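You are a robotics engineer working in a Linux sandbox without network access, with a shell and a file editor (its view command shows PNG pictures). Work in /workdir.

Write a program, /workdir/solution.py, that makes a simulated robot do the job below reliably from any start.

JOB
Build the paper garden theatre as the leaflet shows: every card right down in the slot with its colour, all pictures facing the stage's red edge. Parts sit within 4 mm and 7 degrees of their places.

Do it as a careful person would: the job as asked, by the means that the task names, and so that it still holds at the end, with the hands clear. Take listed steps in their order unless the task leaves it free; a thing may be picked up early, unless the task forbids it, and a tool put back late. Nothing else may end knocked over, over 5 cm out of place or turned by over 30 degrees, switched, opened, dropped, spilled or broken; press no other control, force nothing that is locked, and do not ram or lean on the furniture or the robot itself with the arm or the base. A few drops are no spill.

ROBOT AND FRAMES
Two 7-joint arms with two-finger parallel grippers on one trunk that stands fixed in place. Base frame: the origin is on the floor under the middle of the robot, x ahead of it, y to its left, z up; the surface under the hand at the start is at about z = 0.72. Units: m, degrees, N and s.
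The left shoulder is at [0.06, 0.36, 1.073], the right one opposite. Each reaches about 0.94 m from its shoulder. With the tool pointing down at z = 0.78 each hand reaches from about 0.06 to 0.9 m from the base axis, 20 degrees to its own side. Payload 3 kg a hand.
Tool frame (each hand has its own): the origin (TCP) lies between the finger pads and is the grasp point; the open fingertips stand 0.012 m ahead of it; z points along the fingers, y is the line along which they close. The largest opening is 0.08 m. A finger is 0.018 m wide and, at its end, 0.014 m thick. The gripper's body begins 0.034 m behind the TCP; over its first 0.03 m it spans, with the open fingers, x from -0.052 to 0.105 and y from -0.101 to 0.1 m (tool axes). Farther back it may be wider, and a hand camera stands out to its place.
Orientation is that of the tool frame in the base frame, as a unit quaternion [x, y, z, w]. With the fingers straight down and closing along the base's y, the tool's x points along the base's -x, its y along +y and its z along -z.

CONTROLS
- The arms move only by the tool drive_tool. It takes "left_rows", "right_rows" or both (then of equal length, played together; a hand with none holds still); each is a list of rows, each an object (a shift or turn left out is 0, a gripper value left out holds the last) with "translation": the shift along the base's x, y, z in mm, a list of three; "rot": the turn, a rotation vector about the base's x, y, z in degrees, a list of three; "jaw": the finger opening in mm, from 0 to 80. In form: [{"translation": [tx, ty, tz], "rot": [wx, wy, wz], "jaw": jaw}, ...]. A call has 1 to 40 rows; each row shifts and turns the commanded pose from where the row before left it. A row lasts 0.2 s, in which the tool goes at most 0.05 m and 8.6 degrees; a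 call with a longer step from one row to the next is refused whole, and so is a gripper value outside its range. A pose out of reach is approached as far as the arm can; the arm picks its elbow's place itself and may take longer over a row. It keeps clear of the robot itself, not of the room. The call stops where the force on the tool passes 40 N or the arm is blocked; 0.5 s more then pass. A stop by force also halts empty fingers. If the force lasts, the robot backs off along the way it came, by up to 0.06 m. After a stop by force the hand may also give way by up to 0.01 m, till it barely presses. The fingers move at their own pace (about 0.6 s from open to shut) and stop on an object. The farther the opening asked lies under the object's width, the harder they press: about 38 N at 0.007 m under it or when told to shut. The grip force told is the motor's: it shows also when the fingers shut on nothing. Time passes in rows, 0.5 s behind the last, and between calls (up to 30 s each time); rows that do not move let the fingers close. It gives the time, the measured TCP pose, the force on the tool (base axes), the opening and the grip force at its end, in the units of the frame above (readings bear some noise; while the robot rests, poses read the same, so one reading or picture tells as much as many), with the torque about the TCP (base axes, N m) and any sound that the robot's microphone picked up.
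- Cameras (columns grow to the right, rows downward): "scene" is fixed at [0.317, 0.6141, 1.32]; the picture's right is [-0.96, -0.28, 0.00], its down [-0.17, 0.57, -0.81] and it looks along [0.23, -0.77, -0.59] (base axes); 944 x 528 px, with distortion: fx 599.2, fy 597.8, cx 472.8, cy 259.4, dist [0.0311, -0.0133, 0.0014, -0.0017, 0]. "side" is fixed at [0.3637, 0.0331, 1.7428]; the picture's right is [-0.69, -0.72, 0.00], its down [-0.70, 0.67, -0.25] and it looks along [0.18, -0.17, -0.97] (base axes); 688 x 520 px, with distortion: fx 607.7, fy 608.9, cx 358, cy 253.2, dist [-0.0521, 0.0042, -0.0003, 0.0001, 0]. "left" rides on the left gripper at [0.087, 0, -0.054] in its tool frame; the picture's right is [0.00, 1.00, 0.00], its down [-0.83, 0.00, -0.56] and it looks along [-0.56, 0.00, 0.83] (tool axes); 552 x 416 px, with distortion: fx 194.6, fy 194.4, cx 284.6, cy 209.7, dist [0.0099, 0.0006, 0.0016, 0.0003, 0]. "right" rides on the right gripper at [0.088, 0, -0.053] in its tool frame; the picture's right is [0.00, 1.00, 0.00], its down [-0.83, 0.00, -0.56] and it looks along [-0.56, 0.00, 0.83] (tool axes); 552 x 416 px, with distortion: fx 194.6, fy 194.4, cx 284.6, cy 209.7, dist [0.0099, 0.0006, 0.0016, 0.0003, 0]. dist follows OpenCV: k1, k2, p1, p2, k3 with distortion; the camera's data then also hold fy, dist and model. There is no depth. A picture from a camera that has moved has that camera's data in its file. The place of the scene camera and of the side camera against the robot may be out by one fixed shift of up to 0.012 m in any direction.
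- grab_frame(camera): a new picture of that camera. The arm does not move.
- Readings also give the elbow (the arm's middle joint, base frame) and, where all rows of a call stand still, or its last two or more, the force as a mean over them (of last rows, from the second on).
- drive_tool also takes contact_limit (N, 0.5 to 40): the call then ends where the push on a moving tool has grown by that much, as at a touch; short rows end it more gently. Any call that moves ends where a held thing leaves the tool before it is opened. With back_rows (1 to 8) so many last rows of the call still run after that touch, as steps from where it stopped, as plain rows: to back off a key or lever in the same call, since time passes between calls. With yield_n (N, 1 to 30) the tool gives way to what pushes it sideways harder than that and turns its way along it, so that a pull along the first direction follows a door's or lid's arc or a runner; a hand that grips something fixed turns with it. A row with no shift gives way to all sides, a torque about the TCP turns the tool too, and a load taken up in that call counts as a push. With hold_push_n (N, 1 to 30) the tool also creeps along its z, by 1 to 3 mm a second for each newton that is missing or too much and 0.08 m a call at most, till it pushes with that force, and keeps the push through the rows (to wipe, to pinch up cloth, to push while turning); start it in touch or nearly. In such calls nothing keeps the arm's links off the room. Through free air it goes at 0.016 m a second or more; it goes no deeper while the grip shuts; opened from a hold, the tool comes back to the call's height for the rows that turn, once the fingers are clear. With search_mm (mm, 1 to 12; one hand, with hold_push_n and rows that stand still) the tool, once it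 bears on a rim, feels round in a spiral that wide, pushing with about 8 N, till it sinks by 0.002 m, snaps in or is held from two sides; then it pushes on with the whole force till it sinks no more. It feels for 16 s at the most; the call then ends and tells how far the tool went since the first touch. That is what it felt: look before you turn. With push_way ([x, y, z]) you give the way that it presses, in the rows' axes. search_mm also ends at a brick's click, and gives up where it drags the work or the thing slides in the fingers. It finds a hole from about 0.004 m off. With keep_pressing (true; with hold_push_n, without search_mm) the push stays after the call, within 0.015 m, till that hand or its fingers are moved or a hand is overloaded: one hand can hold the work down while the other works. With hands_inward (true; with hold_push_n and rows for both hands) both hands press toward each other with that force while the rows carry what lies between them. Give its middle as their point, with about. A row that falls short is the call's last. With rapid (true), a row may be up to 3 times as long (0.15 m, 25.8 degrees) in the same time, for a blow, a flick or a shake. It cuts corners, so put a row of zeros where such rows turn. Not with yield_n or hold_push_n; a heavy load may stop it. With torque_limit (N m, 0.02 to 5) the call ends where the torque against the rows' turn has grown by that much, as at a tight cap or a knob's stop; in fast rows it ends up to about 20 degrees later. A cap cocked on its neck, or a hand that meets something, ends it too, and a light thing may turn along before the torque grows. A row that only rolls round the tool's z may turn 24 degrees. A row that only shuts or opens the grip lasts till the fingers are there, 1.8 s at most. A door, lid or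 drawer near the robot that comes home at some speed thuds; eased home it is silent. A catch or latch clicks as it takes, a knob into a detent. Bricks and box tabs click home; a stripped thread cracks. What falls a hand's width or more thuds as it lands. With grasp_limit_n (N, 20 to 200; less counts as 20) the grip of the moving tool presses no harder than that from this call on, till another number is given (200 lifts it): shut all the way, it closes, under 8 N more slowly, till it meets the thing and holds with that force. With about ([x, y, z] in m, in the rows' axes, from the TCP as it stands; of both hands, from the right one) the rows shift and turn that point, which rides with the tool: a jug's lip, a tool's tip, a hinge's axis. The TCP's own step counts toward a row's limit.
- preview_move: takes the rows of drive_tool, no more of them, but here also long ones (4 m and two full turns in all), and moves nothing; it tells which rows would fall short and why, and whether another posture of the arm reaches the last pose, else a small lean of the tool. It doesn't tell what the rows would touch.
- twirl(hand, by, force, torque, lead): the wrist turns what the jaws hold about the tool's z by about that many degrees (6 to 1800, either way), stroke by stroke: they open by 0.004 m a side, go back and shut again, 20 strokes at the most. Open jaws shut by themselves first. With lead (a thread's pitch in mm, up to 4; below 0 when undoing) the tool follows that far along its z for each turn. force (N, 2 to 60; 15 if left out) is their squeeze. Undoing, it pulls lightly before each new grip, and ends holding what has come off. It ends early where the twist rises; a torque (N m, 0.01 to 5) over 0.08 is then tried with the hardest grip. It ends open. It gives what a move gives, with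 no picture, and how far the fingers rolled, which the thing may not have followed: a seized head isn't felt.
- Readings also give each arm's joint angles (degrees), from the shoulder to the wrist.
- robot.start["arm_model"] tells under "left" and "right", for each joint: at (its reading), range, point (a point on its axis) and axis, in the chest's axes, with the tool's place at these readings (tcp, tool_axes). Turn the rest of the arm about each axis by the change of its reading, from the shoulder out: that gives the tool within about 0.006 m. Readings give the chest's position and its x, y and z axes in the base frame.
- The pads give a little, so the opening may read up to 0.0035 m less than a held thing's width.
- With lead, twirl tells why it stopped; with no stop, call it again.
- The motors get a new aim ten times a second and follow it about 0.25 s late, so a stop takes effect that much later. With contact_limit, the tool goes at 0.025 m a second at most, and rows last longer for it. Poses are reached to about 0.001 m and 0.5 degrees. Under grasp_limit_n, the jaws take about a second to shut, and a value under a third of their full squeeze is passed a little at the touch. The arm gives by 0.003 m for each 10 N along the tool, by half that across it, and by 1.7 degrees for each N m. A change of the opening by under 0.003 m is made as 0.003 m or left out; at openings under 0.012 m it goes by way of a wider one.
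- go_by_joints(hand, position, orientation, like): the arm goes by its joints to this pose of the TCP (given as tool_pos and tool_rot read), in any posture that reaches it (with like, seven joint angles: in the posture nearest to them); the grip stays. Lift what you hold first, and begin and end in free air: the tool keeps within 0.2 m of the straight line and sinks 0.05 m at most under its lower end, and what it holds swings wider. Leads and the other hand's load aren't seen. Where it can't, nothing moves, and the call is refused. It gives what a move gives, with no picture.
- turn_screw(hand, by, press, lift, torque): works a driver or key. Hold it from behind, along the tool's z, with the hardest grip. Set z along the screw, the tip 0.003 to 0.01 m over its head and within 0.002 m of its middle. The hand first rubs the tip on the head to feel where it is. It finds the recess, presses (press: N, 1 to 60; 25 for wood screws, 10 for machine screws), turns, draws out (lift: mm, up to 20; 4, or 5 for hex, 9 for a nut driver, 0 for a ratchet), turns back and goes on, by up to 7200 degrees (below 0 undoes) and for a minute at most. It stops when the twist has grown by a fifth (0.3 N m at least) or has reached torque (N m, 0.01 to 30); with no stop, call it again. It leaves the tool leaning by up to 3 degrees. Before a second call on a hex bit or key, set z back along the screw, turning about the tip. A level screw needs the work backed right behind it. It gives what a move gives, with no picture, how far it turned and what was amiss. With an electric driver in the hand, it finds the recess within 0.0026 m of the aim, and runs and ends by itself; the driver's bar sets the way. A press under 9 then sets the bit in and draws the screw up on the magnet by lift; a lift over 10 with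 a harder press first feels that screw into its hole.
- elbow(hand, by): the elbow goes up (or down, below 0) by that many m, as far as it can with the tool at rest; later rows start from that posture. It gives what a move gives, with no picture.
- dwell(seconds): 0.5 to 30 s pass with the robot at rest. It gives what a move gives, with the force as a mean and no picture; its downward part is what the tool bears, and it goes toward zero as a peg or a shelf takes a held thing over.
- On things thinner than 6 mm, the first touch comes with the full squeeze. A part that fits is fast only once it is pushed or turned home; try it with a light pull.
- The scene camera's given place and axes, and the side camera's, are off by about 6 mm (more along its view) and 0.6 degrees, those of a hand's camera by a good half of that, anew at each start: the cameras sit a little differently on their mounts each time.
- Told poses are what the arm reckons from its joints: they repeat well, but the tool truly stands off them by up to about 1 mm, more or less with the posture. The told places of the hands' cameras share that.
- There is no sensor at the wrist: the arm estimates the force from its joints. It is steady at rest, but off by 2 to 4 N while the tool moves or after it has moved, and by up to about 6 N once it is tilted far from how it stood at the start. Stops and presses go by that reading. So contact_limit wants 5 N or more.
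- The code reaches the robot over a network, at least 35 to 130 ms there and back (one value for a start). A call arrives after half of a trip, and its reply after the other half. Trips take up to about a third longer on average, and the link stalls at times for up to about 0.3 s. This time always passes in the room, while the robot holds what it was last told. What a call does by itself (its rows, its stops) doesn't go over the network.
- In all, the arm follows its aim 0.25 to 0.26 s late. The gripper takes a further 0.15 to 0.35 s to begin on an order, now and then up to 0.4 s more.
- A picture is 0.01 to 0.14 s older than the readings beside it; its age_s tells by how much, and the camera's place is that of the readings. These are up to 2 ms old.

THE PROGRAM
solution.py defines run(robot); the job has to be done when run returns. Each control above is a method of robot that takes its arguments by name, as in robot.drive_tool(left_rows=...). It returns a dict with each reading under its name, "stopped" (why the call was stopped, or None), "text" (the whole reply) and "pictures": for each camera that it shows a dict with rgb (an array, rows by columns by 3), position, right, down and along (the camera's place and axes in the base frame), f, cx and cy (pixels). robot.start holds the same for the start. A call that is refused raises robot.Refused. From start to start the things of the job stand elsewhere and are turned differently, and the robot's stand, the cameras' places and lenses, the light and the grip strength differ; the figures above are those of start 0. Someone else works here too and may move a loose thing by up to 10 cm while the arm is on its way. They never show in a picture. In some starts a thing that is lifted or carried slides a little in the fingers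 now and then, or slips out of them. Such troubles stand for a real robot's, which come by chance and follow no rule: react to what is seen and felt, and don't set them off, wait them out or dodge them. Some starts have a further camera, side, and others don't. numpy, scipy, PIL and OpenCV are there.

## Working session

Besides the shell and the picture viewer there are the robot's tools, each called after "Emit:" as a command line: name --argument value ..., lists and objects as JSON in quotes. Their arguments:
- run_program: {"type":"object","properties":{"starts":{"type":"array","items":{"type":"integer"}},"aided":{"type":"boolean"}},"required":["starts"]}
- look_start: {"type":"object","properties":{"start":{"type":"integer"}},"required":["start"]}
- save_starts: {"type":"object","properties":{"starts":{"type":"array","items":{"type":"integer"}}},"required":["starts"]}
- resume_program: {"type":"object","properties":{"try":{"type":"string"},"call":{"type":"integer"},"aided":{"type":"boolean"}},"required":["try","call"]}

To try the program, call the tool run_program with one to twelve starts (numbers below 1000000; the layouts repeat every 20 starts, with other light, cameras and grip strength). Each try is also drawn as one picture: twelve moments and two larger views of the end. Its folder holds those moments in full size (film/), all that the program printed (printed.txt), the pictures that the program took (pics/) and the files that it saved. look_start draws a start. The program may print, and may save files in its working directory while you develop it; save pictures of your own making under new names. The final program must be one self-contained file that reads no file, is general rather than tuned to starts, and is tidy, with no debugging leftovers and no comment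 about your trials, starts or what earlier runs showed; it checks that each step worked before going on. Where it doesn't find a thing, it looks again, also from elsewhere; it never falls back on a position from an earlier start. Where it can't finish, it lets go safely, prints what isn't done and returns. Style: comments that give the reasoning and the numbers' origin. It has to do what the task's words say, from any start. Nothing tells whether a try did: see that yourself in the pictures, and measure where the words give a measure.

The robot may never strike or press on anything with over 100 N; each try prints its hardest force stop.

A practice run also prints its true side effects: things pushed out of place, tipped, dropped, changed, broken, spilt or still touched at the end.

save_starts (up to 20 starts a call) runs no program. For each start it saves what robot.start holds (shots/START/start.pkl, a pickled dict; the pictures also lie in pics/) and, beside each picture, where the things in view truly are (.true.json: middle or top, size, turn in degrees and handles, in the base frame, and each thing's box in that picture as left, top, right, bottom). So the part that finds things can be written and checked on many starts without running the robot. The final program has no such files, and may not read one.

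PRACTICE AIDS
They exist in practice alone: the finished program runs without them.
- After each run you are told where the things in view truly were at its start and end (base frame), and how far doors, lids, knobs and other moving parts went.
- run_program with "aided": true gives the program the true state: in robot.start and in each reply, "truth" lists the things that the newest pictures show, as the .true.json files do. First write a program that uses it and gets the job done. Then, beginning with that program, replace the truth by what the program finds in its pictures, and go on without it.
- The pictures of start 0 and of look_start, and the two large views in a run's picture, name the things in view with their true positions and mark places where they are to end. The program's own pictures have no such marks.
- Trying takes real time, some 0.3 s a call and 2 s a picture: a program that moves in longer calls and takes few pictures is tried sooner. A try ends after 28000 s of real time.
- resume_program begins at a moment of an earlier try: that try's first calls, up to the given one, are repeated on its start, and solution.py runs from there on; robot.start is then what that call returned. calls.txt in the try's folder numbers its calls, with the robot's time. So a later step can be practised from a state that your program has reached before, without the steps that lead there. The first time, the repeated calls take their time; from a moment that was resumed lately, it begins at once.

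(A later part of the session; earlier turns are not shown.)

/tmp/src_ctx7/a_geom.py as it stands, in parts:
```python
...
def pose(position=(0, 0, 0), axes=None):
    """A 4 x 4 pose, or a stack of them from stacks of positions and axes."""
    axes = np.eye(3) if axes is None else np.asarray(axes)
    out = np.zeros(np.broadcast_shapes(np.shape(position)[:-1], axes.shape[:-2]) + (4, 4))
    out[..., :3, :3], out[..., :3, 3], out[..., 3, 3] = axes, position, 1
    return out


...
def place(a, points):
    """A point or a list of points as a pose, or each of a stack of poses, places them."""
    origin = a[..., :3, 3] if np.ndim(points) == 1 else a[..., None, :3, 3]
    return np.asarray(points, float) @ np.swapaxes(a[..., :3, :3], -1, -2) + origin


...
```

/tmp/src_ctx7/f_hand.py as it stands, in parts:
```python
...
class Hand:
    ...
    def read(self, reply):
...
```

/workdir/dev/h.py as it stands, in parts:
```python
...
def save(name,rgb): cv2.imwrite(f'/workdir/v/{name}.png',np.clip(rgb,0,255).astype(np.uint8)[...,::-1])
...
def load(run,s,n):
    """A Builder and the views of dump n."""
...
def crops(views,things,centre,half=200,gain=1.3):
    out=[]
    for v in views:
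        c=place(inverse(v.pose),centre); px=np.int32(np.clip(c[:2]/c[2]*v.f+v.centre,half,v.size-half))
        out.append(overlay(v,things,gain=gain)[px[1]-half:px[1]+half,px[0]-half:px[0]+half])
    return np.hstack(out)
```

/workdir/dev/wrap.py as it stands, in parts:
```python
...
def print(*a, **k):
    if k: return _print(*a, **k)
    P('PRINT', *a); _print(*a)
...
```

Emit:
run_program --starts '[160,163,164,167,169,177]' --aided true

```text
start 160: the program ran to its end; ended at 2150 s after 1206 calls; force stops 0; side effects: none; picture: runs/026_start160/film.png
truly, at the start (base frame, m): card rose middle [0.465, -0.26, 0.756], turned -90.0 degrees; card tulip middle [0.465, -0.328, 0.757], turned -90.0 degrees; card daisy middle [0.465, -0.396, 0.757], turned -90.0 degrees; card lupin middle [0.465, -0.464, 0.758], turned -90.0 degrees; card toadstool middle [0.54, -0.26, 0.75], turned -90.0 degrees; card bird middle [0.54, -0.328, 0.753], turned -90.0 degrees; card butterfly middle [0.54, -0.396, 0.756], turned -90.0 degrees; card watering can middle [0.54, -0.464, 0.747], turned -90.0 degrees; card clipped tree middle [0.615, -0.26, 0.758], turned -90.0 degrees; card gate middle [0.615, -0.328, 0.749], turned -90.0 degrees; card backdrop middle [0.692, 0.08, 0.782], turned -90.0 degrees; card arch middle [0.518, 0.08, 0.782], turned -90.0 degrees; card arch middle [0.634, 0.08, 0.782], turned -90.0 degrees; card arch middle [0.46, 0.08, 0.782], turned -90.0 degrees; card arch middle [0.576, 0.08, 0.782], turned -90.0 degrees; card comb middle [0.58, 0.195, 0.742], turned 0.0 degrees
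truly, at the end (base frame, m): card rose middle [0.566, -0.162, 0.76], turned -90.0 degrees; card tulip middle [0.596, -0.157, 0.761], turned -90.0 degrees; card daisy middle [0.595, -0.084, 0.761], turned -90.0 degrees; card lupin middle [0.625, -0.093, 0.762], turned -90.0 degrees; card toadstool middle [0.532, -0.076, 0.754], turned -90.0 degrees; card bird middle [0.656, -0.137, 0.757], turned -90.0 degrees; card butterfly middle [0.626, -0.146, 0.76], turned -90.0 degrees; card watering can middle [0.533, -0.171, 0.751], turned -90.0 degrees; card clipped tree middle [0.655, -0.104, 0.762], turned -90.0 degrees; card gate middle [0.565, -0.121, 0.753], turned -90.0 degrees; card backdrop middle [0.67, -0.12, 0.786], turned -90.0 degrees; card arch middle [0.641, -0.12, 0.786], turned -90.0 degrees; card arch middle [0.61, -0.12, 0.786], turned -90.0 degrees; card arch middle [0.58, -0.12, 0.786], turned -90.0 degrees; card arch middle [0.551, -0.121, 0.786], turned -90.0 degrees; card comb middle [0.61, -0.176, 0.839], turned 0.0 degrees
the butterfly slipped out of the right hand; looking again
the watering can slipped out of the right hand; looking again
the green arch slipped out of the right hand; looking again
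the purple arch slipped out of the right hand; looking again
the pink arch slipped out of the right hand; looking again
the right comb doesn't go into its slot; looking again
the sign slipped out of the right hand; looking again
The theatre is built.

start 163: the program ran to its end; ended at 3603 s after 1912 calls; force stops 1, the hardest at 55 N; side effects: none; picture: runs/026_start163/film.png
truly, at the start (base frame, m): card rose middle [0.615, -0.31, 0.756], turned -90.0 degrees; card tulip middle [0.615, -0.378, 0.757], turned -90.0 degrees; card daisy middle [0.615, -0.446, 0.757], turned -90.0 degrees; card lupin middle [0.615, -0.514, 0.758], turned -90.0 degrees; card toadstool middle [0.69, -0.31, 0.75], turned -90.0 degrees; card bird middle [0.69, -0.378, 0.753], turned -90.0 degrees; card butterfly middle [0.69, -0.446, 0.756], turned -90.0 degrees; card watering can middle [0.69, -0.514, 0.747], turned -90.0 degrees; card clipped tree middle [0.765, -0.31, 0.758], turned -90.0 degrees; card gate middle [0.765, -0.378, 0.749], turned -90.0 degrees; card backdrop middle [0.842, 0.03, 0.782], turned -90.0 degrees; card arch middle [0.668, 0.03, 0.782], turned -90.0 degrees; card arch middle [0.784, 0.03, 0.782], turned -90.0 degrees; card arch middle [0.61, 0.03, 0.782], turned -90.0 degrees; card arch middle [0.726, 0.03, 0.782], turned -90.0 degrees; card comb middle [0.73, 0.145, 0.742], turned 0.0 degrees
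truly, at the end (base frame, m): card rose middle [0.715, -0.211, 0.76], turned -91.0 degrees; card tulip middle [0.745, -0.206, 0.761], turned -90.0 degrees; card daisy middle [0.745, -0.135, 0.761], turned -90.0 degrees; card lupin middle [0.775, -0.143, 0.762], turned -90.0 degrees; card toadstool middle [0.682, -0.125, 0.754], turned -90.0 degrees; card bird middle [0.805, -0.188, 0.757], turned -90.0 degrees; card butterfly middle [0.775, -0.197, 0.76], turned -90.0 degrees; card watering can middle [0.683, -0.221, 0.751], turned -90.0 degrees; card clipped tree middle [0.805, -0.154, 0.762], turned -90.0 degrees; card gate middle [0.715, -0.171, 0.753], turned -90.0 degrees; card backdrop middle [0.551, -0.098, 0.726], turned 142.0 degrees; card arch middle [0.79, -0.171, 0.786], turned -90.0 degrees; card arch middle [0.76, -0.171, 0.786], turned -90.0 degrees; card arch middle [0.73, -0.171, 0.786], turned -90.0 degrees; card arch middle [0.7, -0.171, 0.786], turned -90.0 degrees; card comb middle [0.76, -0.227, 0.839], turned -180.0 degrees
the butterfly slipped out of the right hand; looking again
the tulip slipped out of the right hand; looking again
the daisy slipped out of the right hand; looking again
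the rose slipped out of the right hand; looking again
the backdrop slipped out of the left hand; looking again
the backdrop doesn't go into its slot; looking again
the backdrop doesn't go into its slot; looking again
the backdrop doesn't go into its slot; looking again
the backdrop doesn't go into its slot; looking again
the backdrop doesn't go into its slot; looking again
the right hand met something on its way; looking again
the yellow arch is not where it was; looking again
the yellow arch slipped out of the right hand; looking again
the pink arch slipped out of the right hand; looking again
the right comb slipped out of the right hand; looking again
the right comb is 1.3 mm and 6.7 degrees off; looking again
Not done: backdrop

start 164: the program ran to its end; ended at 1999 s after 1088 calls; force stops 0; side effects: none; picture: runs/026_start164/film.png
truly, at the start (base frame, m): card rose middle [0.515, -0.21, 0.756], turned -90.0 degrees; card tulip middle [0.515, -0.278, 0.757], turned -90.0 degrees; card daisy middle [0.515, -0.346, 0.757], turned -90.0 degrees; card lupin middle [0.515, -0.414, 0.758], turned -90.0 degrees; card toadstool middle [0.59, -0.21, 0.75], turned -90.0 degrees; card bird middle [0.59, -0.278, 0.753], turned -90.0 degrees; card butterfly middle [0.59, -0.346, 0.756], turned -90.0 degrees; card watering can middle [0.59, -0.414, 0.747], turned -90.0 degrees; card clipped tree middle [0.665, -0.21, 0.758], turned -90.0 degrees; card gate middle [0.665, -0.278, 0.749], turned -90.0 degrees; card backdrop middle [0.742, 0.13, 0.782], turned -90.0 degrees; card arch middle [0.568, 0.13, 0.782], turned -90.0 degrees; card arch middle [0.684, 0.13, 0.782], turned -90.0 degrees; card arch middle [0.51, 0.13, 0.782], turned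 -90.0 degrees; card arch middle [0.626, 0.13, 0.782], turned -90.0 degrees; card comb middle [0.63, 0.245, 0.742], turned 0.0 degrees
truly, at the end (base frame, m): card rose middle [0.613, -0.112, 0.76], turned -90.0 degrees; card tulip middle [0.644, -0.107, 0.761], turned -90.0 degrees; card daisy middle [0.643, -0.035, 0.761], turned -90.0 degrees; card lupin middle [0.673, -0.044, 0.762], turned -90.0 degrees; card toadstool middle [0.58, -0.025, 0.754], turned -90.0 degrees; card bird middle [0.703, -0.087, 0.757], turned -90.0 degrees; card butterfly middle [0.673, -0.097, 0.76], turned -90.0 degrees; card watering can middle [0.58, -0.121, 0.751], turned -90.0 degrees; card clipped tree middle [0.703, -0.055, 0.762], turned -90.0 degrees; card gate middle [0.613, -0.071, 0.753], turned -90.0 degrees; card backdrop middle [0.718, -0.07, 0.786], turned -90.0 degrees; card arch middle [0.688, -0.07, 0.786], turned -90.0 degrees; card arch middle [0.658, -0.071, 0.786], turned -90.0 degrees; card arch middle [0.628, -0.071, 0.786], turned -90.0 degrees; card arch middle [0.598, -0.071, 0.786], turned -90.0 degrees; card comb middle [0.658, -0.127, 0.839], turned -180.0 degrees
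the lupin slipped out of the right hand; looking again
the toadstool slipped out of the right hand; looking again
the backdrop slipped out of the left hand; looking again
the right comb slipped out of the left hand; looking again
The theatre is built.

start 167: the program ran to its end; ended at 2517 s after 1330 calls; force stops 0; side effects: none; picture: runs/026_start167/film.png
truly, at the start (base frame, m): card rose middle [0.415, -0.26, 0.756], turned -90.0 degrees; card tulip middle [0.415, -0.328, 0.757], turned -90.0 degrees; card daisy middle [0.415, -0.396, 0.757], turned -90.0 degrees; card lupin middle [0.415, -0.464, 0.758], turned -90.0 degrees; card toadstool middle [0.49, -0.26, 0.75], turned -90.0 degrees; card bird middle [0.49, -0.328, 0.753], turned -90.0 degrees; card butterfly middle [0.49, -0.396, 0.756], turned -90.0 degrees; card watering can middle [0.49, -0.464, 0.747], turned -90.0 degrees; card clipped tree middle [0.565, -0.26, 0.758], turned -90.0 degrees; card gate middle [0.565, -0.328, 0.749], turned -90.0 degrees; card backdrop middle [0.642, 0.08, 0.782], turned -90.0 degrees; card arch middle [0.468, 0.08, 0.782], turned -90.0 degrees; card arch middle [0.584, 0.08, 0.782], turned -90.0 degrees; card arch middle [0.41, 0.08, 0.782], turned -90.0 degrees; card arch middle [0.526, 0.08, 0.782], turned -90.0 degrees; card comb middle [0.53, 0.195, 0.742], turned 0.0 degrees
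truly, at the end (base frame, m): card rose middle [0.514, -0.162, 0.76], turned -90.0 degrees; card tulip middle [0.545, -0.157, 0.761], turned -90.0 degrees; card daisy middle [0.545, -0.085, 0.761], turned -90.0 degrees; card lupin middle [0.575, -0.093, 0.762], turned -90.0 degrees; card toadstool middle [0.482, -0.076, 0.754], turned -90.0 degrees; card bird middle [0.605, -0.138, 0.757], turned -90.0 degrees; card butterfly middle [0.575, -0.147, 0.76], turned -90.0 degrees; card watering can middle [0.482, -0.171, 0.751], turned -90.0 degrees; card clipped tree middle [0.605, -0.105, 0.762], turned -90.0 degrees; card gate middle [0.52, -0.16, 0.766], turned -90.0 degrees; card backdrop middle [0.62, -0.121, 0.786], turned -90.0 degrees; card arch middle [0.59, -0.121, 0.786], turned -90.0 degrees; card arch middle [0.56, -0.121, 0.786], turned -90.0 degrees; card arch middle [0.53, -0.121, 0.786], turned -90.0 degrees; card arch middle [0.5, -0.121, 0.786], turned -90.0 degrees; card comb middle [0.56, -0.177, 0.839], turned 0.0 degrees
the butterfly slipped out of the right hand; looking again
the gate slipped out of the right hand; looking again
the gate is not where it was; looking again
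there is no way to get the gate from where it is into its slot; looking again
there is no way to get the gate from where it is into its slot; looking again
there is no way to get the gate from where it is into its slot; looking again
the backdrop slipped out of the right hand; looking again
the green arch slipped out of the right hand; looking again
the green arch doesn't go into its slot; looking again
the pink arch is 4.0 mm and 0.0 degrees off; looking again
the pink arch is 4.6 mm and 0.0 degrees off; looking again
Not done: gate

start 169: the program ran to its end; ended at 1812 s after 1025 calls; force stops 0; side effects: none; picture: runs/026_start169/film.png
truly, at the start (base frame, m): card rose middle [0.515, -0.36, 0.756], turned -90.0 degrees; card tulip middle [0.515, -0.428, 0.757], turned -90.0 degrees; card daisy middle [0.515, -0.496, 0.757], turned -90.0 degrees; card lupin middle [0.515, -0.564, 0.758], turned -90.0 degrees; card toadstool middle [0.59, -0.36, 0.75], turned -90.0 degrees; card bird middle [0.59, -0.428, 0.753], turned -90.0 degrees; card butterfly middle [0.59, -0.496, 0.756], turned -90.0 degrees; card watering can middle [0.59, -0.564, 0.747], turned -90.0 degrees; card clipped tree middle [0.665, -0.36, 0.758], turned -90.0 degrees; card gate middle [0.665, -0.428, 0.749], turned -90.0 degrees; card backdrop middle [0.742, -0.02, 0.782], turned -90.0 degrees; card arch middle [0.568, -0.02, 0.782], turned -90.0 degrees; card arch middle [0.684, -0.02, 0.782], turned -90.0 degrees; card arch middle [0.51, -0.02, 0.782], turned -90.0 degrees; card arch middle [0.626, -0.02, 0.782], turned -90.0 degrees; card comb middle [0.63, 0.095, 0.742], turned 0.0 degrees
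truly, at the end (base frame, m): card rose middle [0.614, -0.26, 0.76], turned -90.0 degrees; card tulip middle [0.644, -0.255, 0.761], turned -90.0 degrees; card daisy middle [0.644, -0.183, 0.761], turned -90.0 degrees; card lupin middle [0.674, -0.192, 0.762], turned -90.0 degrees; card toadstool middle [0.581, -0.174, 0.754], turned -90.0 degrees; card bird middle [0.704, -0.236, 0.757], turned -90.0 degrees; card butterfly middle [0.674, -0.246, 0.76], turned -90.0 degrees; card watering can middle [0.581, -0.269, 0.751], turned -90.0 degrees; card clipped tree middle [0.704, -0.204, 0.762], turned -90.0 degrees; card gate middle [0.614, -0.22, 0.753], turned -90.0 degrees; card backdrop middle [0.719, -0.219, 0.786], turned -90.0 degrees; card arch middle [0.689, -0.219, 0.786], turned -90.0 degrees; card arch middle [0.659, -0.219, 0.786], turned -90.0 degrees; card arch middle [0.629, -0.219, 0.786], turned -90.0 degrees; card arch middle [0.599, -0.219, 0.786], turned -90.0 degrees; card comb middle [0.658, -0.275, 0.839], turned 0.0 degrees
the backdrop slipped out of the right hand; looking again
the purple arch slipped out of the right hand; looking again
the right comb slipped out of the right hand; looking again
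the left comb slipped out of the right hand; looking again
the sign doesn't go into its slot; looking again
The theatre is built.

start 177: the program ran to its end; ended at 2698 s after 1428 calls; force stops 1, the hardest at 40 N; side effects: none; picture: runs/026_start177/film.png
truly, at the start (base frame, m): card rose middle [0.465, -0.21, 0.756], turned -90.0 degrees; card tulip middle [0.465, -0.278, 0.757], turned -90.0 degrees; card daisy middle [0.465, -0.346, 0.757], turned -90.0 degrees; card lupin middle [0.465, -0.414, 0.758], turned -90.0 degrees; card toadstool middle [0.54, -0.21, 0.75], turned -90.0 degrees; card bird middle [0.54, -0.278, 0.753], turned -90.0 degrees; card butterfly middle [0.54, -0.346, 0.756], turned -90.0 degrees; card watering can middle [0.54, -0.414, 0.747], turned -90.0 degrees; card clipped tree middle [0.615, -0.21, 0.758], turned -90.0 degrees; card gate middle [0.615, -0.278, 0.749], turned -90.0 degrees; card backdrop middle [0.692, 0.13, 0.782], turned -90.0 degrees; card arch middle [0.518, 0.13, 0.782], turned -90.0 degrees; card arch middle [0.634, 0.13, 0.782], turned -90.0 degrees; card arch middle [0.46, 0.13, 0.782], turned -90.0 degrees; card arch middle [0.576, 0.13, 0.782], turned -90.0 degrees; card comb middle [0.58, 0.245, 0.742], turned 0.0 degrees
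truly, at the end (base frame, m): card rose middle [0.565, -0.112, 0.76], turned -89.0 degrees; card tulip middle [0.595, -0.106, 0.761], turned -90.0 degrees; card daisy middle [0.595, -0.035, 0.761], turned -89.0 degrees; card lupin middle [0.625, -0.044, 0.762], turned -90.0 degrees; card toadstool middle [0.532, -0.026, 0.754], turned -90.0 degrees; card bird middle [0.655, -0.088, 0.757], turned -90.0 degrees; card butterfly middle [0.625, -0.097, 0.76], turned -90.0 degrees; card watering can middle [0.532, -0.121, 0.751], turned -90.0 degrees; card gate middle [0.565, -0.071, 0.753], turned -90.0 degrees; card backdrop middle [0.67, -0.07, 0.786], turned -90.0 degrees; card arch middle [0.64, -0.07, 0.786], turned -90.0 degrees; card arch middle [0.61, -0.07, 0.786], turned -90.0 degrees; card arch middle [0.58, -0.07, 0.786], turned -90.0 degrees; card arch middle [0.55, -0.071, 0.786], turned -90.0 degrees; card comb middle [0.61, -0.126, 0.839], turned 0.0 degrees; card comb middle [0.609, -0.014, 0.839], turned 0.0 degrees
the bird slipped out of the right hand; looking again
the rose slipped out of the right hand; looking again
the gate slipped out of the right hand; looking again
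the backdrop doesn't go into its slot; looking again
the backdrop slipped out of the left hand; looking again
the purple arch slipped out of the left hand; looking again
the purple arch slipped out of the left hand; looking again
the right comb slipped out of the left hand; looking again
the right hand has no free way; looking again
The theatre is built.
```

```bash
cd /workdir && python3 dev/dig.py 26 | grep -v "HOME left comb None : R[lr]3 m" | cut -c1-520
```

```text
== 6_start160
  HOME butterfly None : Rr3 took INJ @226<slip> @250UNWT t90 Rr16>l3 took t25 took s0
  HOME watering can None : Rr3 Rr3 took INJ @445<slip> @469UNWT Rr3 took s0
  HOME rose None : Rr3 @555UNWT took s1
  HOME green arch None : Rr3 took INJ @672<slip> Rr3 @717UNWT took s1
  HOME purple arch None : Rr3 @791UNWT took INJ @805<slip> @825UNWT t68 Rr20>l3 @853UNWT took t65 took s1 t2
  HOME pink arch None : Rr3 t2 took INJ @931<slip> Rr3 took s0 t3
  HOME right comb None : Rl3 took s10 s9 s9 s9 s9 s9 s9 s9 s9 @1044<right comb doesn't go into its slot> @1063UNWT t28 Rl3 s1
  HOME sign None : Rr3 took INJ @1143<slip> Rr3 took s1
  END 636 MB 426 cpu @1206<The theatre is built.>
== 6_start163
  HOME butterfly None : Rr3 took INJ @244<slip> Rr3 took s0
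  HOME tulip None : Rr3 took INJ @359<slip> m46N:158 m47N:170 Rr3 took s0
  HOME daisy None : Rr3 took INJ @466<slip> t59 m61N:60 m62N:62 m63N:63 Rr3>l3>r3 took t35 took t65 took s1
  HOME rose None : Rr3 Rr3 took INJ @651<slip> @671UNWT t68 Rr3>l3>r3 took t35 took t65 took s0
  GIVEUP backdrop : Rl3>r3 Rl3>r3 took INJ @817<slip> m111:9 Rr15k35 m113:8 m114:8 took m115:10 Rr3 s11 s20 @903<backdrop doesn't go into its slot> m119:10 Rr3 s21 @931<backdrop doesn't go into its slot> m123:10 Rr3 s20 @965<backdrop doesn't go into its slot> @979UNWT m127:11 Rr3 s21 @1004<backdrop doesn't go into its slot> m131:11 Rr3 s20 @1039<backdrop doesn't go into its slot> m135:9 Rr3>l3>r3 m137:6 m138:6 took m139:33 @1100STOP:for
  HOME yellow arch None : Rr3 m149N:58 @1157<yellow arch is not where it was> m152N:132 m153N:163 m155N:81 m156N:55 m157N:107 m158N:135 m160N:249 m161N:251 m162N:259 m163N:264 @1285UNWT m165N:55 m166N:87 m167N:57 m168N:125 @1334UNWT @1357UNWT m170N:119 m171N:199 @1381UNWT m172N:168 m173N:122 t84 Rl20>r3 took t62 took INJ @1486<slip> m184N:2 m185N:144 m186N:2 t58 m190N:187 m191N:178 Rr9k20 took t66 Rr3 s0 t2
  HOME pink arch None : Rr3 Rr3 took INJ @1655<slip> @1678UNWT m211:3 Rr3 took s0
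  HOME right comb None : Rr3 Rr3 took INJ @1753<slip> Rr3 took s9 s8 s6 s5 s4 @1832<right comb is 1.3 mm and 6.7 degrees off> Rr3
  END 669 MB 776 cpu @1912<Not done: backdrop>
== 6_start164
  CLEAR lupin gate : Rr3 took INJ @257<slip> t90 Rr64>l3>r3
  HOME toadstool None : Rr3 took INJ @332<slip> Rr3 took s1
  HOME lupin None : Rr64>l3>r3 t90 took t88 took t65 took s0
  HOME backdrop None : Rl3 Rl3 took INJ @632<slip> m89N:1 m90N:2 m91N:19 m92N:96 m94N:147 m95N:145 m96N:160 m97N:140 m101N:46 m102N:45 Rl3 Rl3 took s0
  HOME right comb None : Rl3 took INJ @939<slip> m137N:56 Rl3 took s1
  END 628 MB 481 cpu @1088<The theatre is built.>
== 6_start167
  HOME butterfly None : Rr3 Rr3 took INJ @193<slip> t65 m28N:6 m29N:12 Rr3 took s0
  GIVEUP gate : Rr3 Rr3 took INJ @486<slip> m74N:193 m75N:190 m76N:182 m77N:187 m79N:163 m80N:165 m81:170 m83N:176 m84N:176 m85N:176 m86N:175 m88N:50 m89N:52 m90N:50 m91N:202 m93N:263 m94N:264 m95N:267 @711UNWT m97:178 Rr3 m99N:178 @738<gate is not where it was> m102N:201 m103N:194 m104:158 m105N:159 @778<there is no way to get gate> @782<there is no way to get gate> @786<there is no way to get gate>
  HOME backdrop None : Rr3 Rr3 took INJ @807<slip> @828UNWF t28 Rr3 took s1 t2
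  HOME green arch None : Rr3 took INJ @901<slip> @919UNWT t20 m131N:156 m132N:168 Rr3 took s11 @980<green arch doesn't go into its slot> t45 Rr3 s10 s10 s11 s11 s7
  HOME yellow arch None : Rr3 t2 took s1 @1077UNWT
  HOME pink arch None : Rr3 t2 took s1 @1151<pink arch is 4.0 mm and 0.0 degrees off> Rr3 took s1 t3 @1189<pink arch is 4.6 mm and 0.0 degrees off> Rr3 took s0
  HOME right comb None : Rl3 @1234UNWT Rl3 took s1
  END 560 MB 578 cpu @1330<Not done: gate>
== 6_start169
  HOME bird None : @126UNWT Rr3 took s1
  HOME backdrop None : Rr3 Rr3 took INJ @472<slip> m70N:2 m73N:100 m74N:34 m75N:96 Rr3 took s1 t3
  HOME purple arch None : Rr3 Rr3 took INJ @651<slip> t68 Rl20>r3 Rl20>r3 took t65 took s0 @747UNWT
  HOME right comb None : Rr3 took INJ @799<slip> Rr3 took s8 s8 s4 s1
  HOME sign None : Rr3 took s18 @974<sign doesn't go into its slot> Rr3 s1
  END 564 MB 371 cpu @1025<The theatre is built.>
== 6_start177
  HOME bird None : @136UNWT @147UNWT @155UNWT Rr3 took INJ @205<slip> m20:3 Rr16>l3 t90 @243STOP:slip took t25 took s1
  HOME toadstool None : Rr3 @495UNWT @511STOP:force took s0
  HOME rose None : Rr3 took INJ @546<slip> @562UNWT t90 Rl28>r3 Rl28>r3 took t75 took s1
  HOME gate None : Rr3 took INJ @654<slip> t107 Rr32>l3 took t38 took s1
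  HOME backdrop None : Rl3 took INJ s39 @765<backdrop doesn't go into its slot> @775STOP:slip @775<slip> t131 m102N:24 Rl14k35>r3 Rl8k20>r3 took t155 Rl3>r3 t108 @890UNWT took @921UNWT s0 @946UNWT @960UNWT
  CLEAR purple arch pink arch : Rl3 took INJ @1053<slip> @1086UNWT t71 Rl12k35
  HOME purple arch None : Rl12k35 t84 Rl22k65 @1141STOP:slip @1141<slip> Rl20>r3 took @1200UNWT t43 took s0 t2
  HOME right comb None : Rl3 took INJ @1257<slip> t90 Rl32>r3 took t65 @1307<right hand has no free way> Rl32>r3 t68 took s9 s7 s6 s4 s1
  END 708 MB 620 cpu @1428<The theatre is built.>
```

```bash
cd /workdir && awk -F'[][ ]' '$2>=810 && $2<=1160' runs/026_start163/log.txt | grep -v elbow | cut -c1-250; echo; awk -F'[][ ]' '$2>=480 && $2<=520' runs/026_start177/log.txt | cut -c1-260
```

```text
[815 1442s 1965r]   lift [-1.6 -0.2  0.6] [-1.  -1.1  0.2]
[815 1442s 1965r]   took backdrop jaw 3.0 [-0.3  0.  -0.2  0.  -0.   0. ] [2.6, 72.5, 19.5, 44.6, 30.2, 60.9, -96.5] err [ 0.1 -0.5  2.5] true yaw -90.0 tilt 0 z [0.751, 0.864]
[816 1442s 1968r] INJECT backdrop
[817 1445s 1969r] PRINT the backdrop slipped out of the left hand; looking again
[826 1456s 1979r]   register 109 True [760.05, -170.45, 745.0, -0.05, -0.03, 0.02] [0.3, -0.4, 0.9, -0.0, -0.0, -0.1] e0.78
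[845 1487s 2020r]   spot 110 backdrop [0.54, 0.53, 0.53, 0.53, 0.53] err [-2.9 -0.6  7.4] true yaw -90.0 tilt 32 z [0.735, 0.833]
[852 1516s 2034r]   measure 111 backdrop [-2.6  2.  -0.7  0.6  0.1 -1.6] e0.37 c0.56 v0.88 [0.19, 0.38, -0.03, 0.38, 0.61, 0.02, 0.51, 0.77] err [-3.8  0.5  9.1] true yaw -90.0 tilt 32 z [0.735, 0.833]
[852 1516s 2036r] route backdrop right(61,103) z[ 0. -1.  0.] w15 k35 T0 112 blockers [] 2cpu
[862 1538s 2046r]   measure 113 backdrop [ 0.4 -1.5 -0.   0.5 -0.3  0.1] e0.78 c0.59 v0.90 [0.96, 1.01] err [-3.4  0.2  7.5] true yaw -90.0 tilt 32 z [0.735, 0.833]
[865 1544s 2049r]   measure 114 backdrop [-0.   0.1  0.1 -0.1 -0.   0. ] e0.73 c0.59 v0.89 [0.96, 1.0, 0.55] err [-3.4  0.3  7.6] true yaw -90.0 tilt 32 z [0.735, 0.833]
[872 1563s 2075r]   lift [-1.1 -1.5  1.7] [-0.1 -1.   0.3]
[875 1567s 2081r]   took backdrop jaw 5.4 [ 0.1  0.  -1.   0.  -0.1  0. ] [11.3, 48.3, 15.7, 77.3, -14.2, 56.0, -59.8] err [-1.   0.4 15.6] true yaw -90.0 tilt 1 z [0.749, 0.864]
[885 1586s 2111r]   measure 115 backdrop [ 0.2 -0.3  0.3  0.2  0.4 -0. ] e0.74 c-0.06 v0.90 [0.66, 0.6] err [ 1.5 -2.2 10.1] true yaw -180.0 tilt 47 z [0.802, 0.884]
[887 1592s 2119r] route backdrop right(63,110) z[-0. -1.  0.] w3 k0 T0 116 blockers [] 0cpu
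[893 1600s 2132r]   register 117 True [760.14, -171.1, 744.33, -0.05, -0.03, 0.05] [0.1, -0.7, -0.7, -0.0, -0.0, 0.0] e0.63
[898 1608s 2150r] STOP right stopped in row 5 (right hand): the force on the tool changed by as much as was asked; the comma None [ 820.9 -234.5  853.8] [-1.7, -0.2, 2.2] 0.0054
[898 1608s 2150r]   sink 11.9 [ 0.7 -0.3] [-1.7, -0.2, 2.2] err [-0.2  0.7  8.1] true yaw -90.0 tilt 2 z [0.734, 0.85]
[902 1614s 2162r] STOP right stopped in row 3 (right hand): the force on the tool changed by as much as was asked; the comma None [ 819.2 -234.4  862.5] [-1.2, -0.1, 0.7] 0.0054
[902 1614s 2162r]   sink 20.6 [ 0.2 -0.2] [-1.2, -0.1, 0.7] err [0.2 0.5 8.4] true yaw -90.0 tilt 2 z [0.743, 0.858]
[903 1615s 2165r] PRINT the backdrop doesn't go into its slot; looking again
[908 1624s 2183r]   register 118 True [759.73, -170.51, 744.95, -0.05, -0.03, -0.08] [-0.4, 0.6, 0.6, 0.0, -0.0, -0.1] e0.52
[919 1649s 2224r]   measure 119 backdrop [ 0.2 -0.1 -0.4  0.8  0.8 -0.1] e0.78 c-0.06 v0.86 [0.68, 0.69] err [ 0.8 -2.2  9.8] true yaw 180.0 tilt 47 z [0.803, 0.884]
[921 1655s 2232r] route backdrop right(63,110) z[-0. -1.  0.] w3 k0 T0 120 blockers [] 0cpu
[927 1664s 2248r]   register 121 True [760.08, -171.0, 744.34, -0.05, -0.03, -0.02] [0.4, -0.5, -0.6, -0.0, -0.0, 0.1] e0.61
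[930 1670s 2259r] STOP right stopped in row 3 (right hand): the force on the tool changed by as much as was asked; the comma None [ 820.3 -234.3  862.5] [-1.0, 0.8, 1.7] 0.0054
[930 1670s 2259r]   sink 21.0 [0.3 0. ] [-1.0, 0.8, 1.7] err [0.8 1.  9.1] true yaw -90.0 tilt 2 z [0.743, 0.858]
[931 1671s 2262r] PRINT the backdrop doesn't go into its slot; looking again
[939 1686s 2288r]   register 122 True [760.05, -169.68, 745.42, -0.05, -0.03, 0.02] [-0.0, 1.3, 1.1, 0.0, -0.0, 0.0] e0.53
[954 1717s 2331r]   measure 123 backdrop [ 0.3 -0.2 -0.4  0.4 -0.5 -0. ] e0.79 c-0.06 v0.86 [0.7, 0.68] err [ 1.2 -2.3 10.5] true yaw -180.0 tilt 47 z [0.804, 0.885]
[955 1721s 2337r] route backdrop right(63,110) z[-0. -1.  0.] w3 k0 T0 124 blockers [] 0cpu
[961 1730s 2351r]   register 125 True [759.94, -171.05, 744.35, -0.05, -0.03, 0.05] [-0.1, -1.4, -1.1, -0.0, -0.0, 0.0] e0.62
[964 1735s 2362r] STOP right stopped in row 3 (right hand): the force on the tool changed by as much as was asked; the comma None [ 820.4 -234.9  862.4] [-0.4, -0.8, 1.1] 0.0054
[964 1735s 2362r]   sink 20.9 [ 0.5 -0.5] [-0.4, -0.8, 1.1] err [1.2 1.3 8.8] true yaw -90.0 tilt 3 z [0.743, 0.858]
[965 1736s 2365r] PRINT the backdrop doesn't go into its slot; looking again
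[970 1746s 2385r]   register 126 True [759.84, -170.56, 744.71, -0.05, -0.03, -0.09] [-0.1, 0.5, 0.4, 0.0, -0.0, -0.1] e0.53
[979 1761s 2408r] UNWIND left True [-124.6   33.7  138.3  143.8  -25.9   60.1   20.7]
[991 1782s 2441r]   measure 127 backdrop [ 0.3 -0.4 -0.3  1.1  0.4 -0. ] e0.72 c-0.05 v0.90 [0.64, 0.6] err [ 1.3 -2.3 10.8] true yaw 180.0 tilt 46 z [0.802, 0.884]
[994 1790s 2452r] route backdrop right(63,110) z[-0. -1.  0.] w3 k0 T0 128 blockers [] 0cpu
[1000 1799s 2466r]   register 129 True [759.75, -171.0, 744.06, -0.05, -0.04, 0.02] [-0.1, -0.4, -0.6, 0.0, -0.0, 0.1] e0.62
[1003 1804s 2477r] STOP right stopped in row 4 (right hand): the force on the tool changed by as much as was asked; the comma None [ 820.7 -233.7  862.4] [0.1, -0.7, 1.5] 0.0054
[1003 1804s 2477r]   sink 21.1 [1.  0.4] [0.1, -0.7, 1.5] err [0.9 1.3 8.8] true yaw -90.0 tilt 2 z [0.743, 0.857]
[1004 1806s 2480r] PRINT the backdrop doesn't go into its slot; looking again
[1013 1821s 2506r]   register 130 True [760.29, -169.78, 745.12, -0.05, -0.03, 0.07] [0.5, 1.2, 1.1, -0.0, 0.0, 0.0] e0.52
[1028 1852s 2552r]   measure 131 backdrop [-0.   0.   0.5 -0.2  0.2 -0.2] e0.79 c-0.06 v0.86 [0.69, 0.67] err [ 1.6 -2.1 10.6] true yaw -180.0 tilt 47 z [0.802, 0.885]
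[1029 1856s 2562r] route backdrop right(64,110) z[-0. -1.  0.] w3 k0 T0 132 blockers [] 4cpu
[1035 1869s 2578r]   register 133 True [759.96, -170.8, 744.54, -0.05, -0.04, 0.05] [-0.3, -1.0, -0.6, -0.0, -0.0, -0.0] e0.63
[1038 1874s 2588r] STOP right stopped in row 3 (right hand): the force on the tool changed by as much as was asked; the comma None [ 821.5 -234.2  862.3] [0.3, -0.7, 0.7] 0.0054
[1038 1874s 2588r]   sink 20.6 [ 1.5 -0. ] [0.3, -0.7, 0.7] err [1.  0.9 8.5] true yaw -90.0 tilt 3 z [0.743, 0.857]
[1039 1876s 2591r] PRINT the backdrop doesn't go into its slot; looking again
[1044 1885s 2606r]   register 134 True [759.89, -170.62, 744.71, -0.05, -0.04, -0.07] [-0.1, 0.2, 0.2, 0.0, -0.0, -0.1] e0.53
[1057 1911s 2645r]   measure 135 backdrop [ 0.5  0.1  0.4 -0.7  0.5  0.1] e0.80 c-0.07 v0.86 [0.69, 0.68] err [ 0.9 -2.7  9.3] true yaw -180.0 tilt 47 z [0.803, 0.884]
[1058 1915s 2654r] route backdrop right(63,110) z[-0. -1.  0.] w3 k0 > left(0,28) z[0. 1. 0.] w3 k0 > right(0,88) z[ 0. -1.  0.] w3 k0 T0 136 blockers [] 3cpu
[1074 1950s 2698r]   measure 137 backdrop [ 1.3 -0.4  0.4  0.4  0.6  0.6] e0.75 c-0.04 v0.89 [0.73, 0.6] err [ 4.8 -6.   0.9] true yaw -132.0 tilt 111 z [0.864, 1.013]
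[1076 1953s 2703r]   measure 138 backdrop [ 1.  -0.4  0.3  0.   0.6  0.4] e0.73 c-0.03 v0.90 [0.72, 0.6, 0.26] err [ 4.9 -5.8  1.3] true yaw -132.0 tilt 111 z [0.864, 1.013]
[1086 1974s 2736r]   took backdrop jaw 3.0 [-0.2  0.   0.3  0.   0.2  0. ] [-1.1, 35.5, 39.7, 105.9, 119.4, 22.4, -13.1] err [ 1.9 -5.9 -1.3] true yaw -132.0 tilt 110 z [0.866, 1.014]
[1097 1995s 2781r]   measure 139 backdrop [ 1.3 -0.1  1.7 -0.6  0.2  0.5] e0.74 c-0.07 v0.94 [0.65, 0.55] err [ 13.5  -1.5 -33. ] true yaw -154.0 tilt 109 z [0.831, 1.001]
[1100 2002s 2794r] STOP right stopped in row 4 (right hand): the force on the tool passed its limit at 55 N (the readings are None [ 621.  -184.4  885. ] [-5.4, -1.3, 5.4] 0.0153
[1101 2003s 2796r] PRINT the right hand met something on its way; looking again
[1107 2012s 2817r]   register 141 True [759.64, -171.04, 743.89, -0.05, -0.04, 0.03] [-0.2, -0.4, -0.8, 0.0, -0.0, 0.1] e0.71
[1107 2012s 2817r] GIVEUP backdrop
[1113 2024s 2839r]   sink -1.3 [-0.3 -0.3] [-0.8, -0.2, 1.3] err [ 14.6   1.3 -32.9] true yaw -145.0 tilt 115 z [0.758, 0.933]
[1115 2027s 2847r] route green arch right(0,100) z[ 0. -1.  0.] w3 k0 T0 142 blockers [] 2cpu
[1125 2046s 2865r]   measure 143 green arch [-1.6  0.4  1.7  0.   0.4  0. ] e0.69 c0.46 v0.84 [0.73, 0.96] err [-0.2  0.1  1.2] true yaw -90.0 tilt 0 z [0.726, 0.839]
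[1125 2046s 2865r] route green arch right(0,100) z[ 0. -1.  0.] w3 k0 T0 144 blockers [] 0cpu
[1127 2049s 2868r]   measure 145 green arch [ 0.  -0.   0.2 -0.  -0.  -0. ] e0.68 c0.45 v0.84 [0.71, 0.95, 0.21] err [-0.4  0.1  1.2] true yaw -90.0 tilt 0 z [0.726, 0.839]
[1134 2064s 2883r]   lift [-0.4 -0.1  0.8] [-0.6  0.5  0.5]
[1134 2064s 2883r]   took green arch jaw 3.0 [ 0.1  0.   0.6  0.  -0.1  0. ] [29.6, 45.5, 4.0, 83.6, -4.2, 50.9, -54.7] err [-0.4 -0.3  0.7] true yaw -90.0 tilt 0 z [0.751, 0.865]
[1138 2070s 2895r]   register 146 True [759.65, -170.26, 744.02, -0.05, -0.04, 0.1] [0.0, 0.8, 0.1, -0.0, 0.0, 0.1] e0.74
[1143 2078s 2906r]   sink 0.9 [0. 0.] [-1.6, -0.5, 0.5] err [-0.4 -0.2  0.5] true yaw -90.0 tilt 0 z [0.731, 0.844]
[1150 2086s 2914r]   measure 147 green arch [-0.5 -0.1  0.  -0.   0.   0. ] e0.66 c0.47 v0.80 [0.78, 0.8] err [-0.4  0.2  1.6] true yaw -90.0 tilt 0 z [0.73, 0.843]
[1150 2086s 2914r] HOME green arch None
[1150 2086s 2915r] route yellow arch right(46,109) z[-0.2 -1.   0. ] w3 k0 T0 148 blockers [] 2cpu
[1157 2100s 2923r]   measure 149 yellow arch NONE e0.09 c-0.16 v0.85 [-0.0, 0.04] err [58.2 -1.5  1.2] true yaw -90.0 tilt 0 z [0.726, 0.839]
[1157 2100s 2923r] PRINT the yellow arch is not where it was; looking again

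[481 808s 1118r]   elbow right [ 153.  -122.8 1277. ] [ 205.1 -179.9 1304. ] [-121.9, -31.0, 160.4, 127.1, 23.6, 25.4, -40.3]
[485 812s 1123r]   measure 60 watering can [-0.3 -1.1  0.3  0.   0.   0. ] e0.63 c0.69 v0.86 [0.98, 0.83] err [0.  2.3 0.2] true yaw -90.0 tilt 0 z [0.73, 0.771]
[485 812s 1123r] HOME watering can None
[485 812s 1128r] route toadstool right(0,40) z[ 0. -1.  0.] w3 k0 T0 61 blockers [] 4cpu
[487 820s 1132r]   elbow right [ 148.2 -147.1 1305. ] [ 207.9 -244.9 1341. ] [-134.6, -20.8, 162.4, 143.5, 20.5, 17.6, -81.0]
[495 831s 1137r] UNWIND right True [-139.6   36.6  134.   143.5  -29.8   61.6   23.6]
[504 844s 1145r]   measure 62 toadstool [-0.7 -1.5  0.1  0.  -0.4  0. ] e0.62 c0.45 v0.89 [0.89, 0.68] err [ 0.4  2.4 -0.5] true yaw -90.0 tilt 0 z [0.726, 0.773]
[506 846s 1147r]   measure 63 toadstool [-0. -0.  0. -0. -0.  0.] e0.62 c0.45 v0.89 [0.89, 0.69, 0.3] err [ 0.4  2.4 -0.5] true yaw -90.0 tilt 0 z [0.726, 0.773]
[511 856s 1154r] STOP right stopped in row 1 (right hand): the force on the tool passed its limit at 40 N (the readings are None [ 539.6 -207.7  766.2] [-4.7, 0.0, 2.3] 0.0031
[514 861s 1168r]   lift [-0.5  0.1  0.4] [-0.2  0.5  0.1]
[514 861s 1168r]   took toadstool jaw 3.1 [ 0.1  0.  -0.5  0.  -0.1  0. ] [-118.7, -32.1, 141.1, 132.3, 44.2, 29.4, -103.5] err [ 0.   3.3 -0.5] true yaw -90.0 tilt 1 z [0.751, 0.798]
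[518 866s 1179r]   register 64 True [608.94, -68.21, 743.99, 0.11, -0.01, -0.2] [-0.4, 0.7, -0.7, -0.0, 0.0, -0.2] e0.75
```

```bash
cd /workdir && cat > /tmp/q.py <<'EOF'
exec(open('dev/h.py').read())
rows=[]
for n in (111,115,123):
    B,views,part,D=load(26,163,n); part.pose=D['out']
    print(n,len(views),[(t['centre'],t['yaw'],t['tilt'],t['foot_top_z']) for t in D['truth'] if 'back' in t['name']], part.pose[:3,:3])
    rows.append(crops(views[-2:],[part],place(part.pose,part.shape.middle),260))
save('a',cv2.resize(np.vstack(rows),None,fx=.8,fy=.8,interpolation=cv2.INTER_AREA))
EOF
python3 /tmp/q.py
```

```text
111 8 [([0.813, 0.029, 0.784], -90.0, 32, [0.735, 0.833])] [[ 0.01 -0.56 -0.83]
 [-1.    0.   -0.01]
 [ 0.01  0.83 -0.56]]
115 2 [([0.68, -0.119, 0.843], -180.0, 47, [0.802, 0.884])] [[-1.    0.02  0.01]
 [-0.01 -0.73  0.68]
 [ 0.02  0.68  0.73]]
123 2 [([0.679, -0.119, 0.844], -180.0, 47, [0.804, 0.885])] [[-1.    0.02 -0.  ]
 [-0.02 -0.74  0.68]
 [ 0.01  0.68  0.74]]
```

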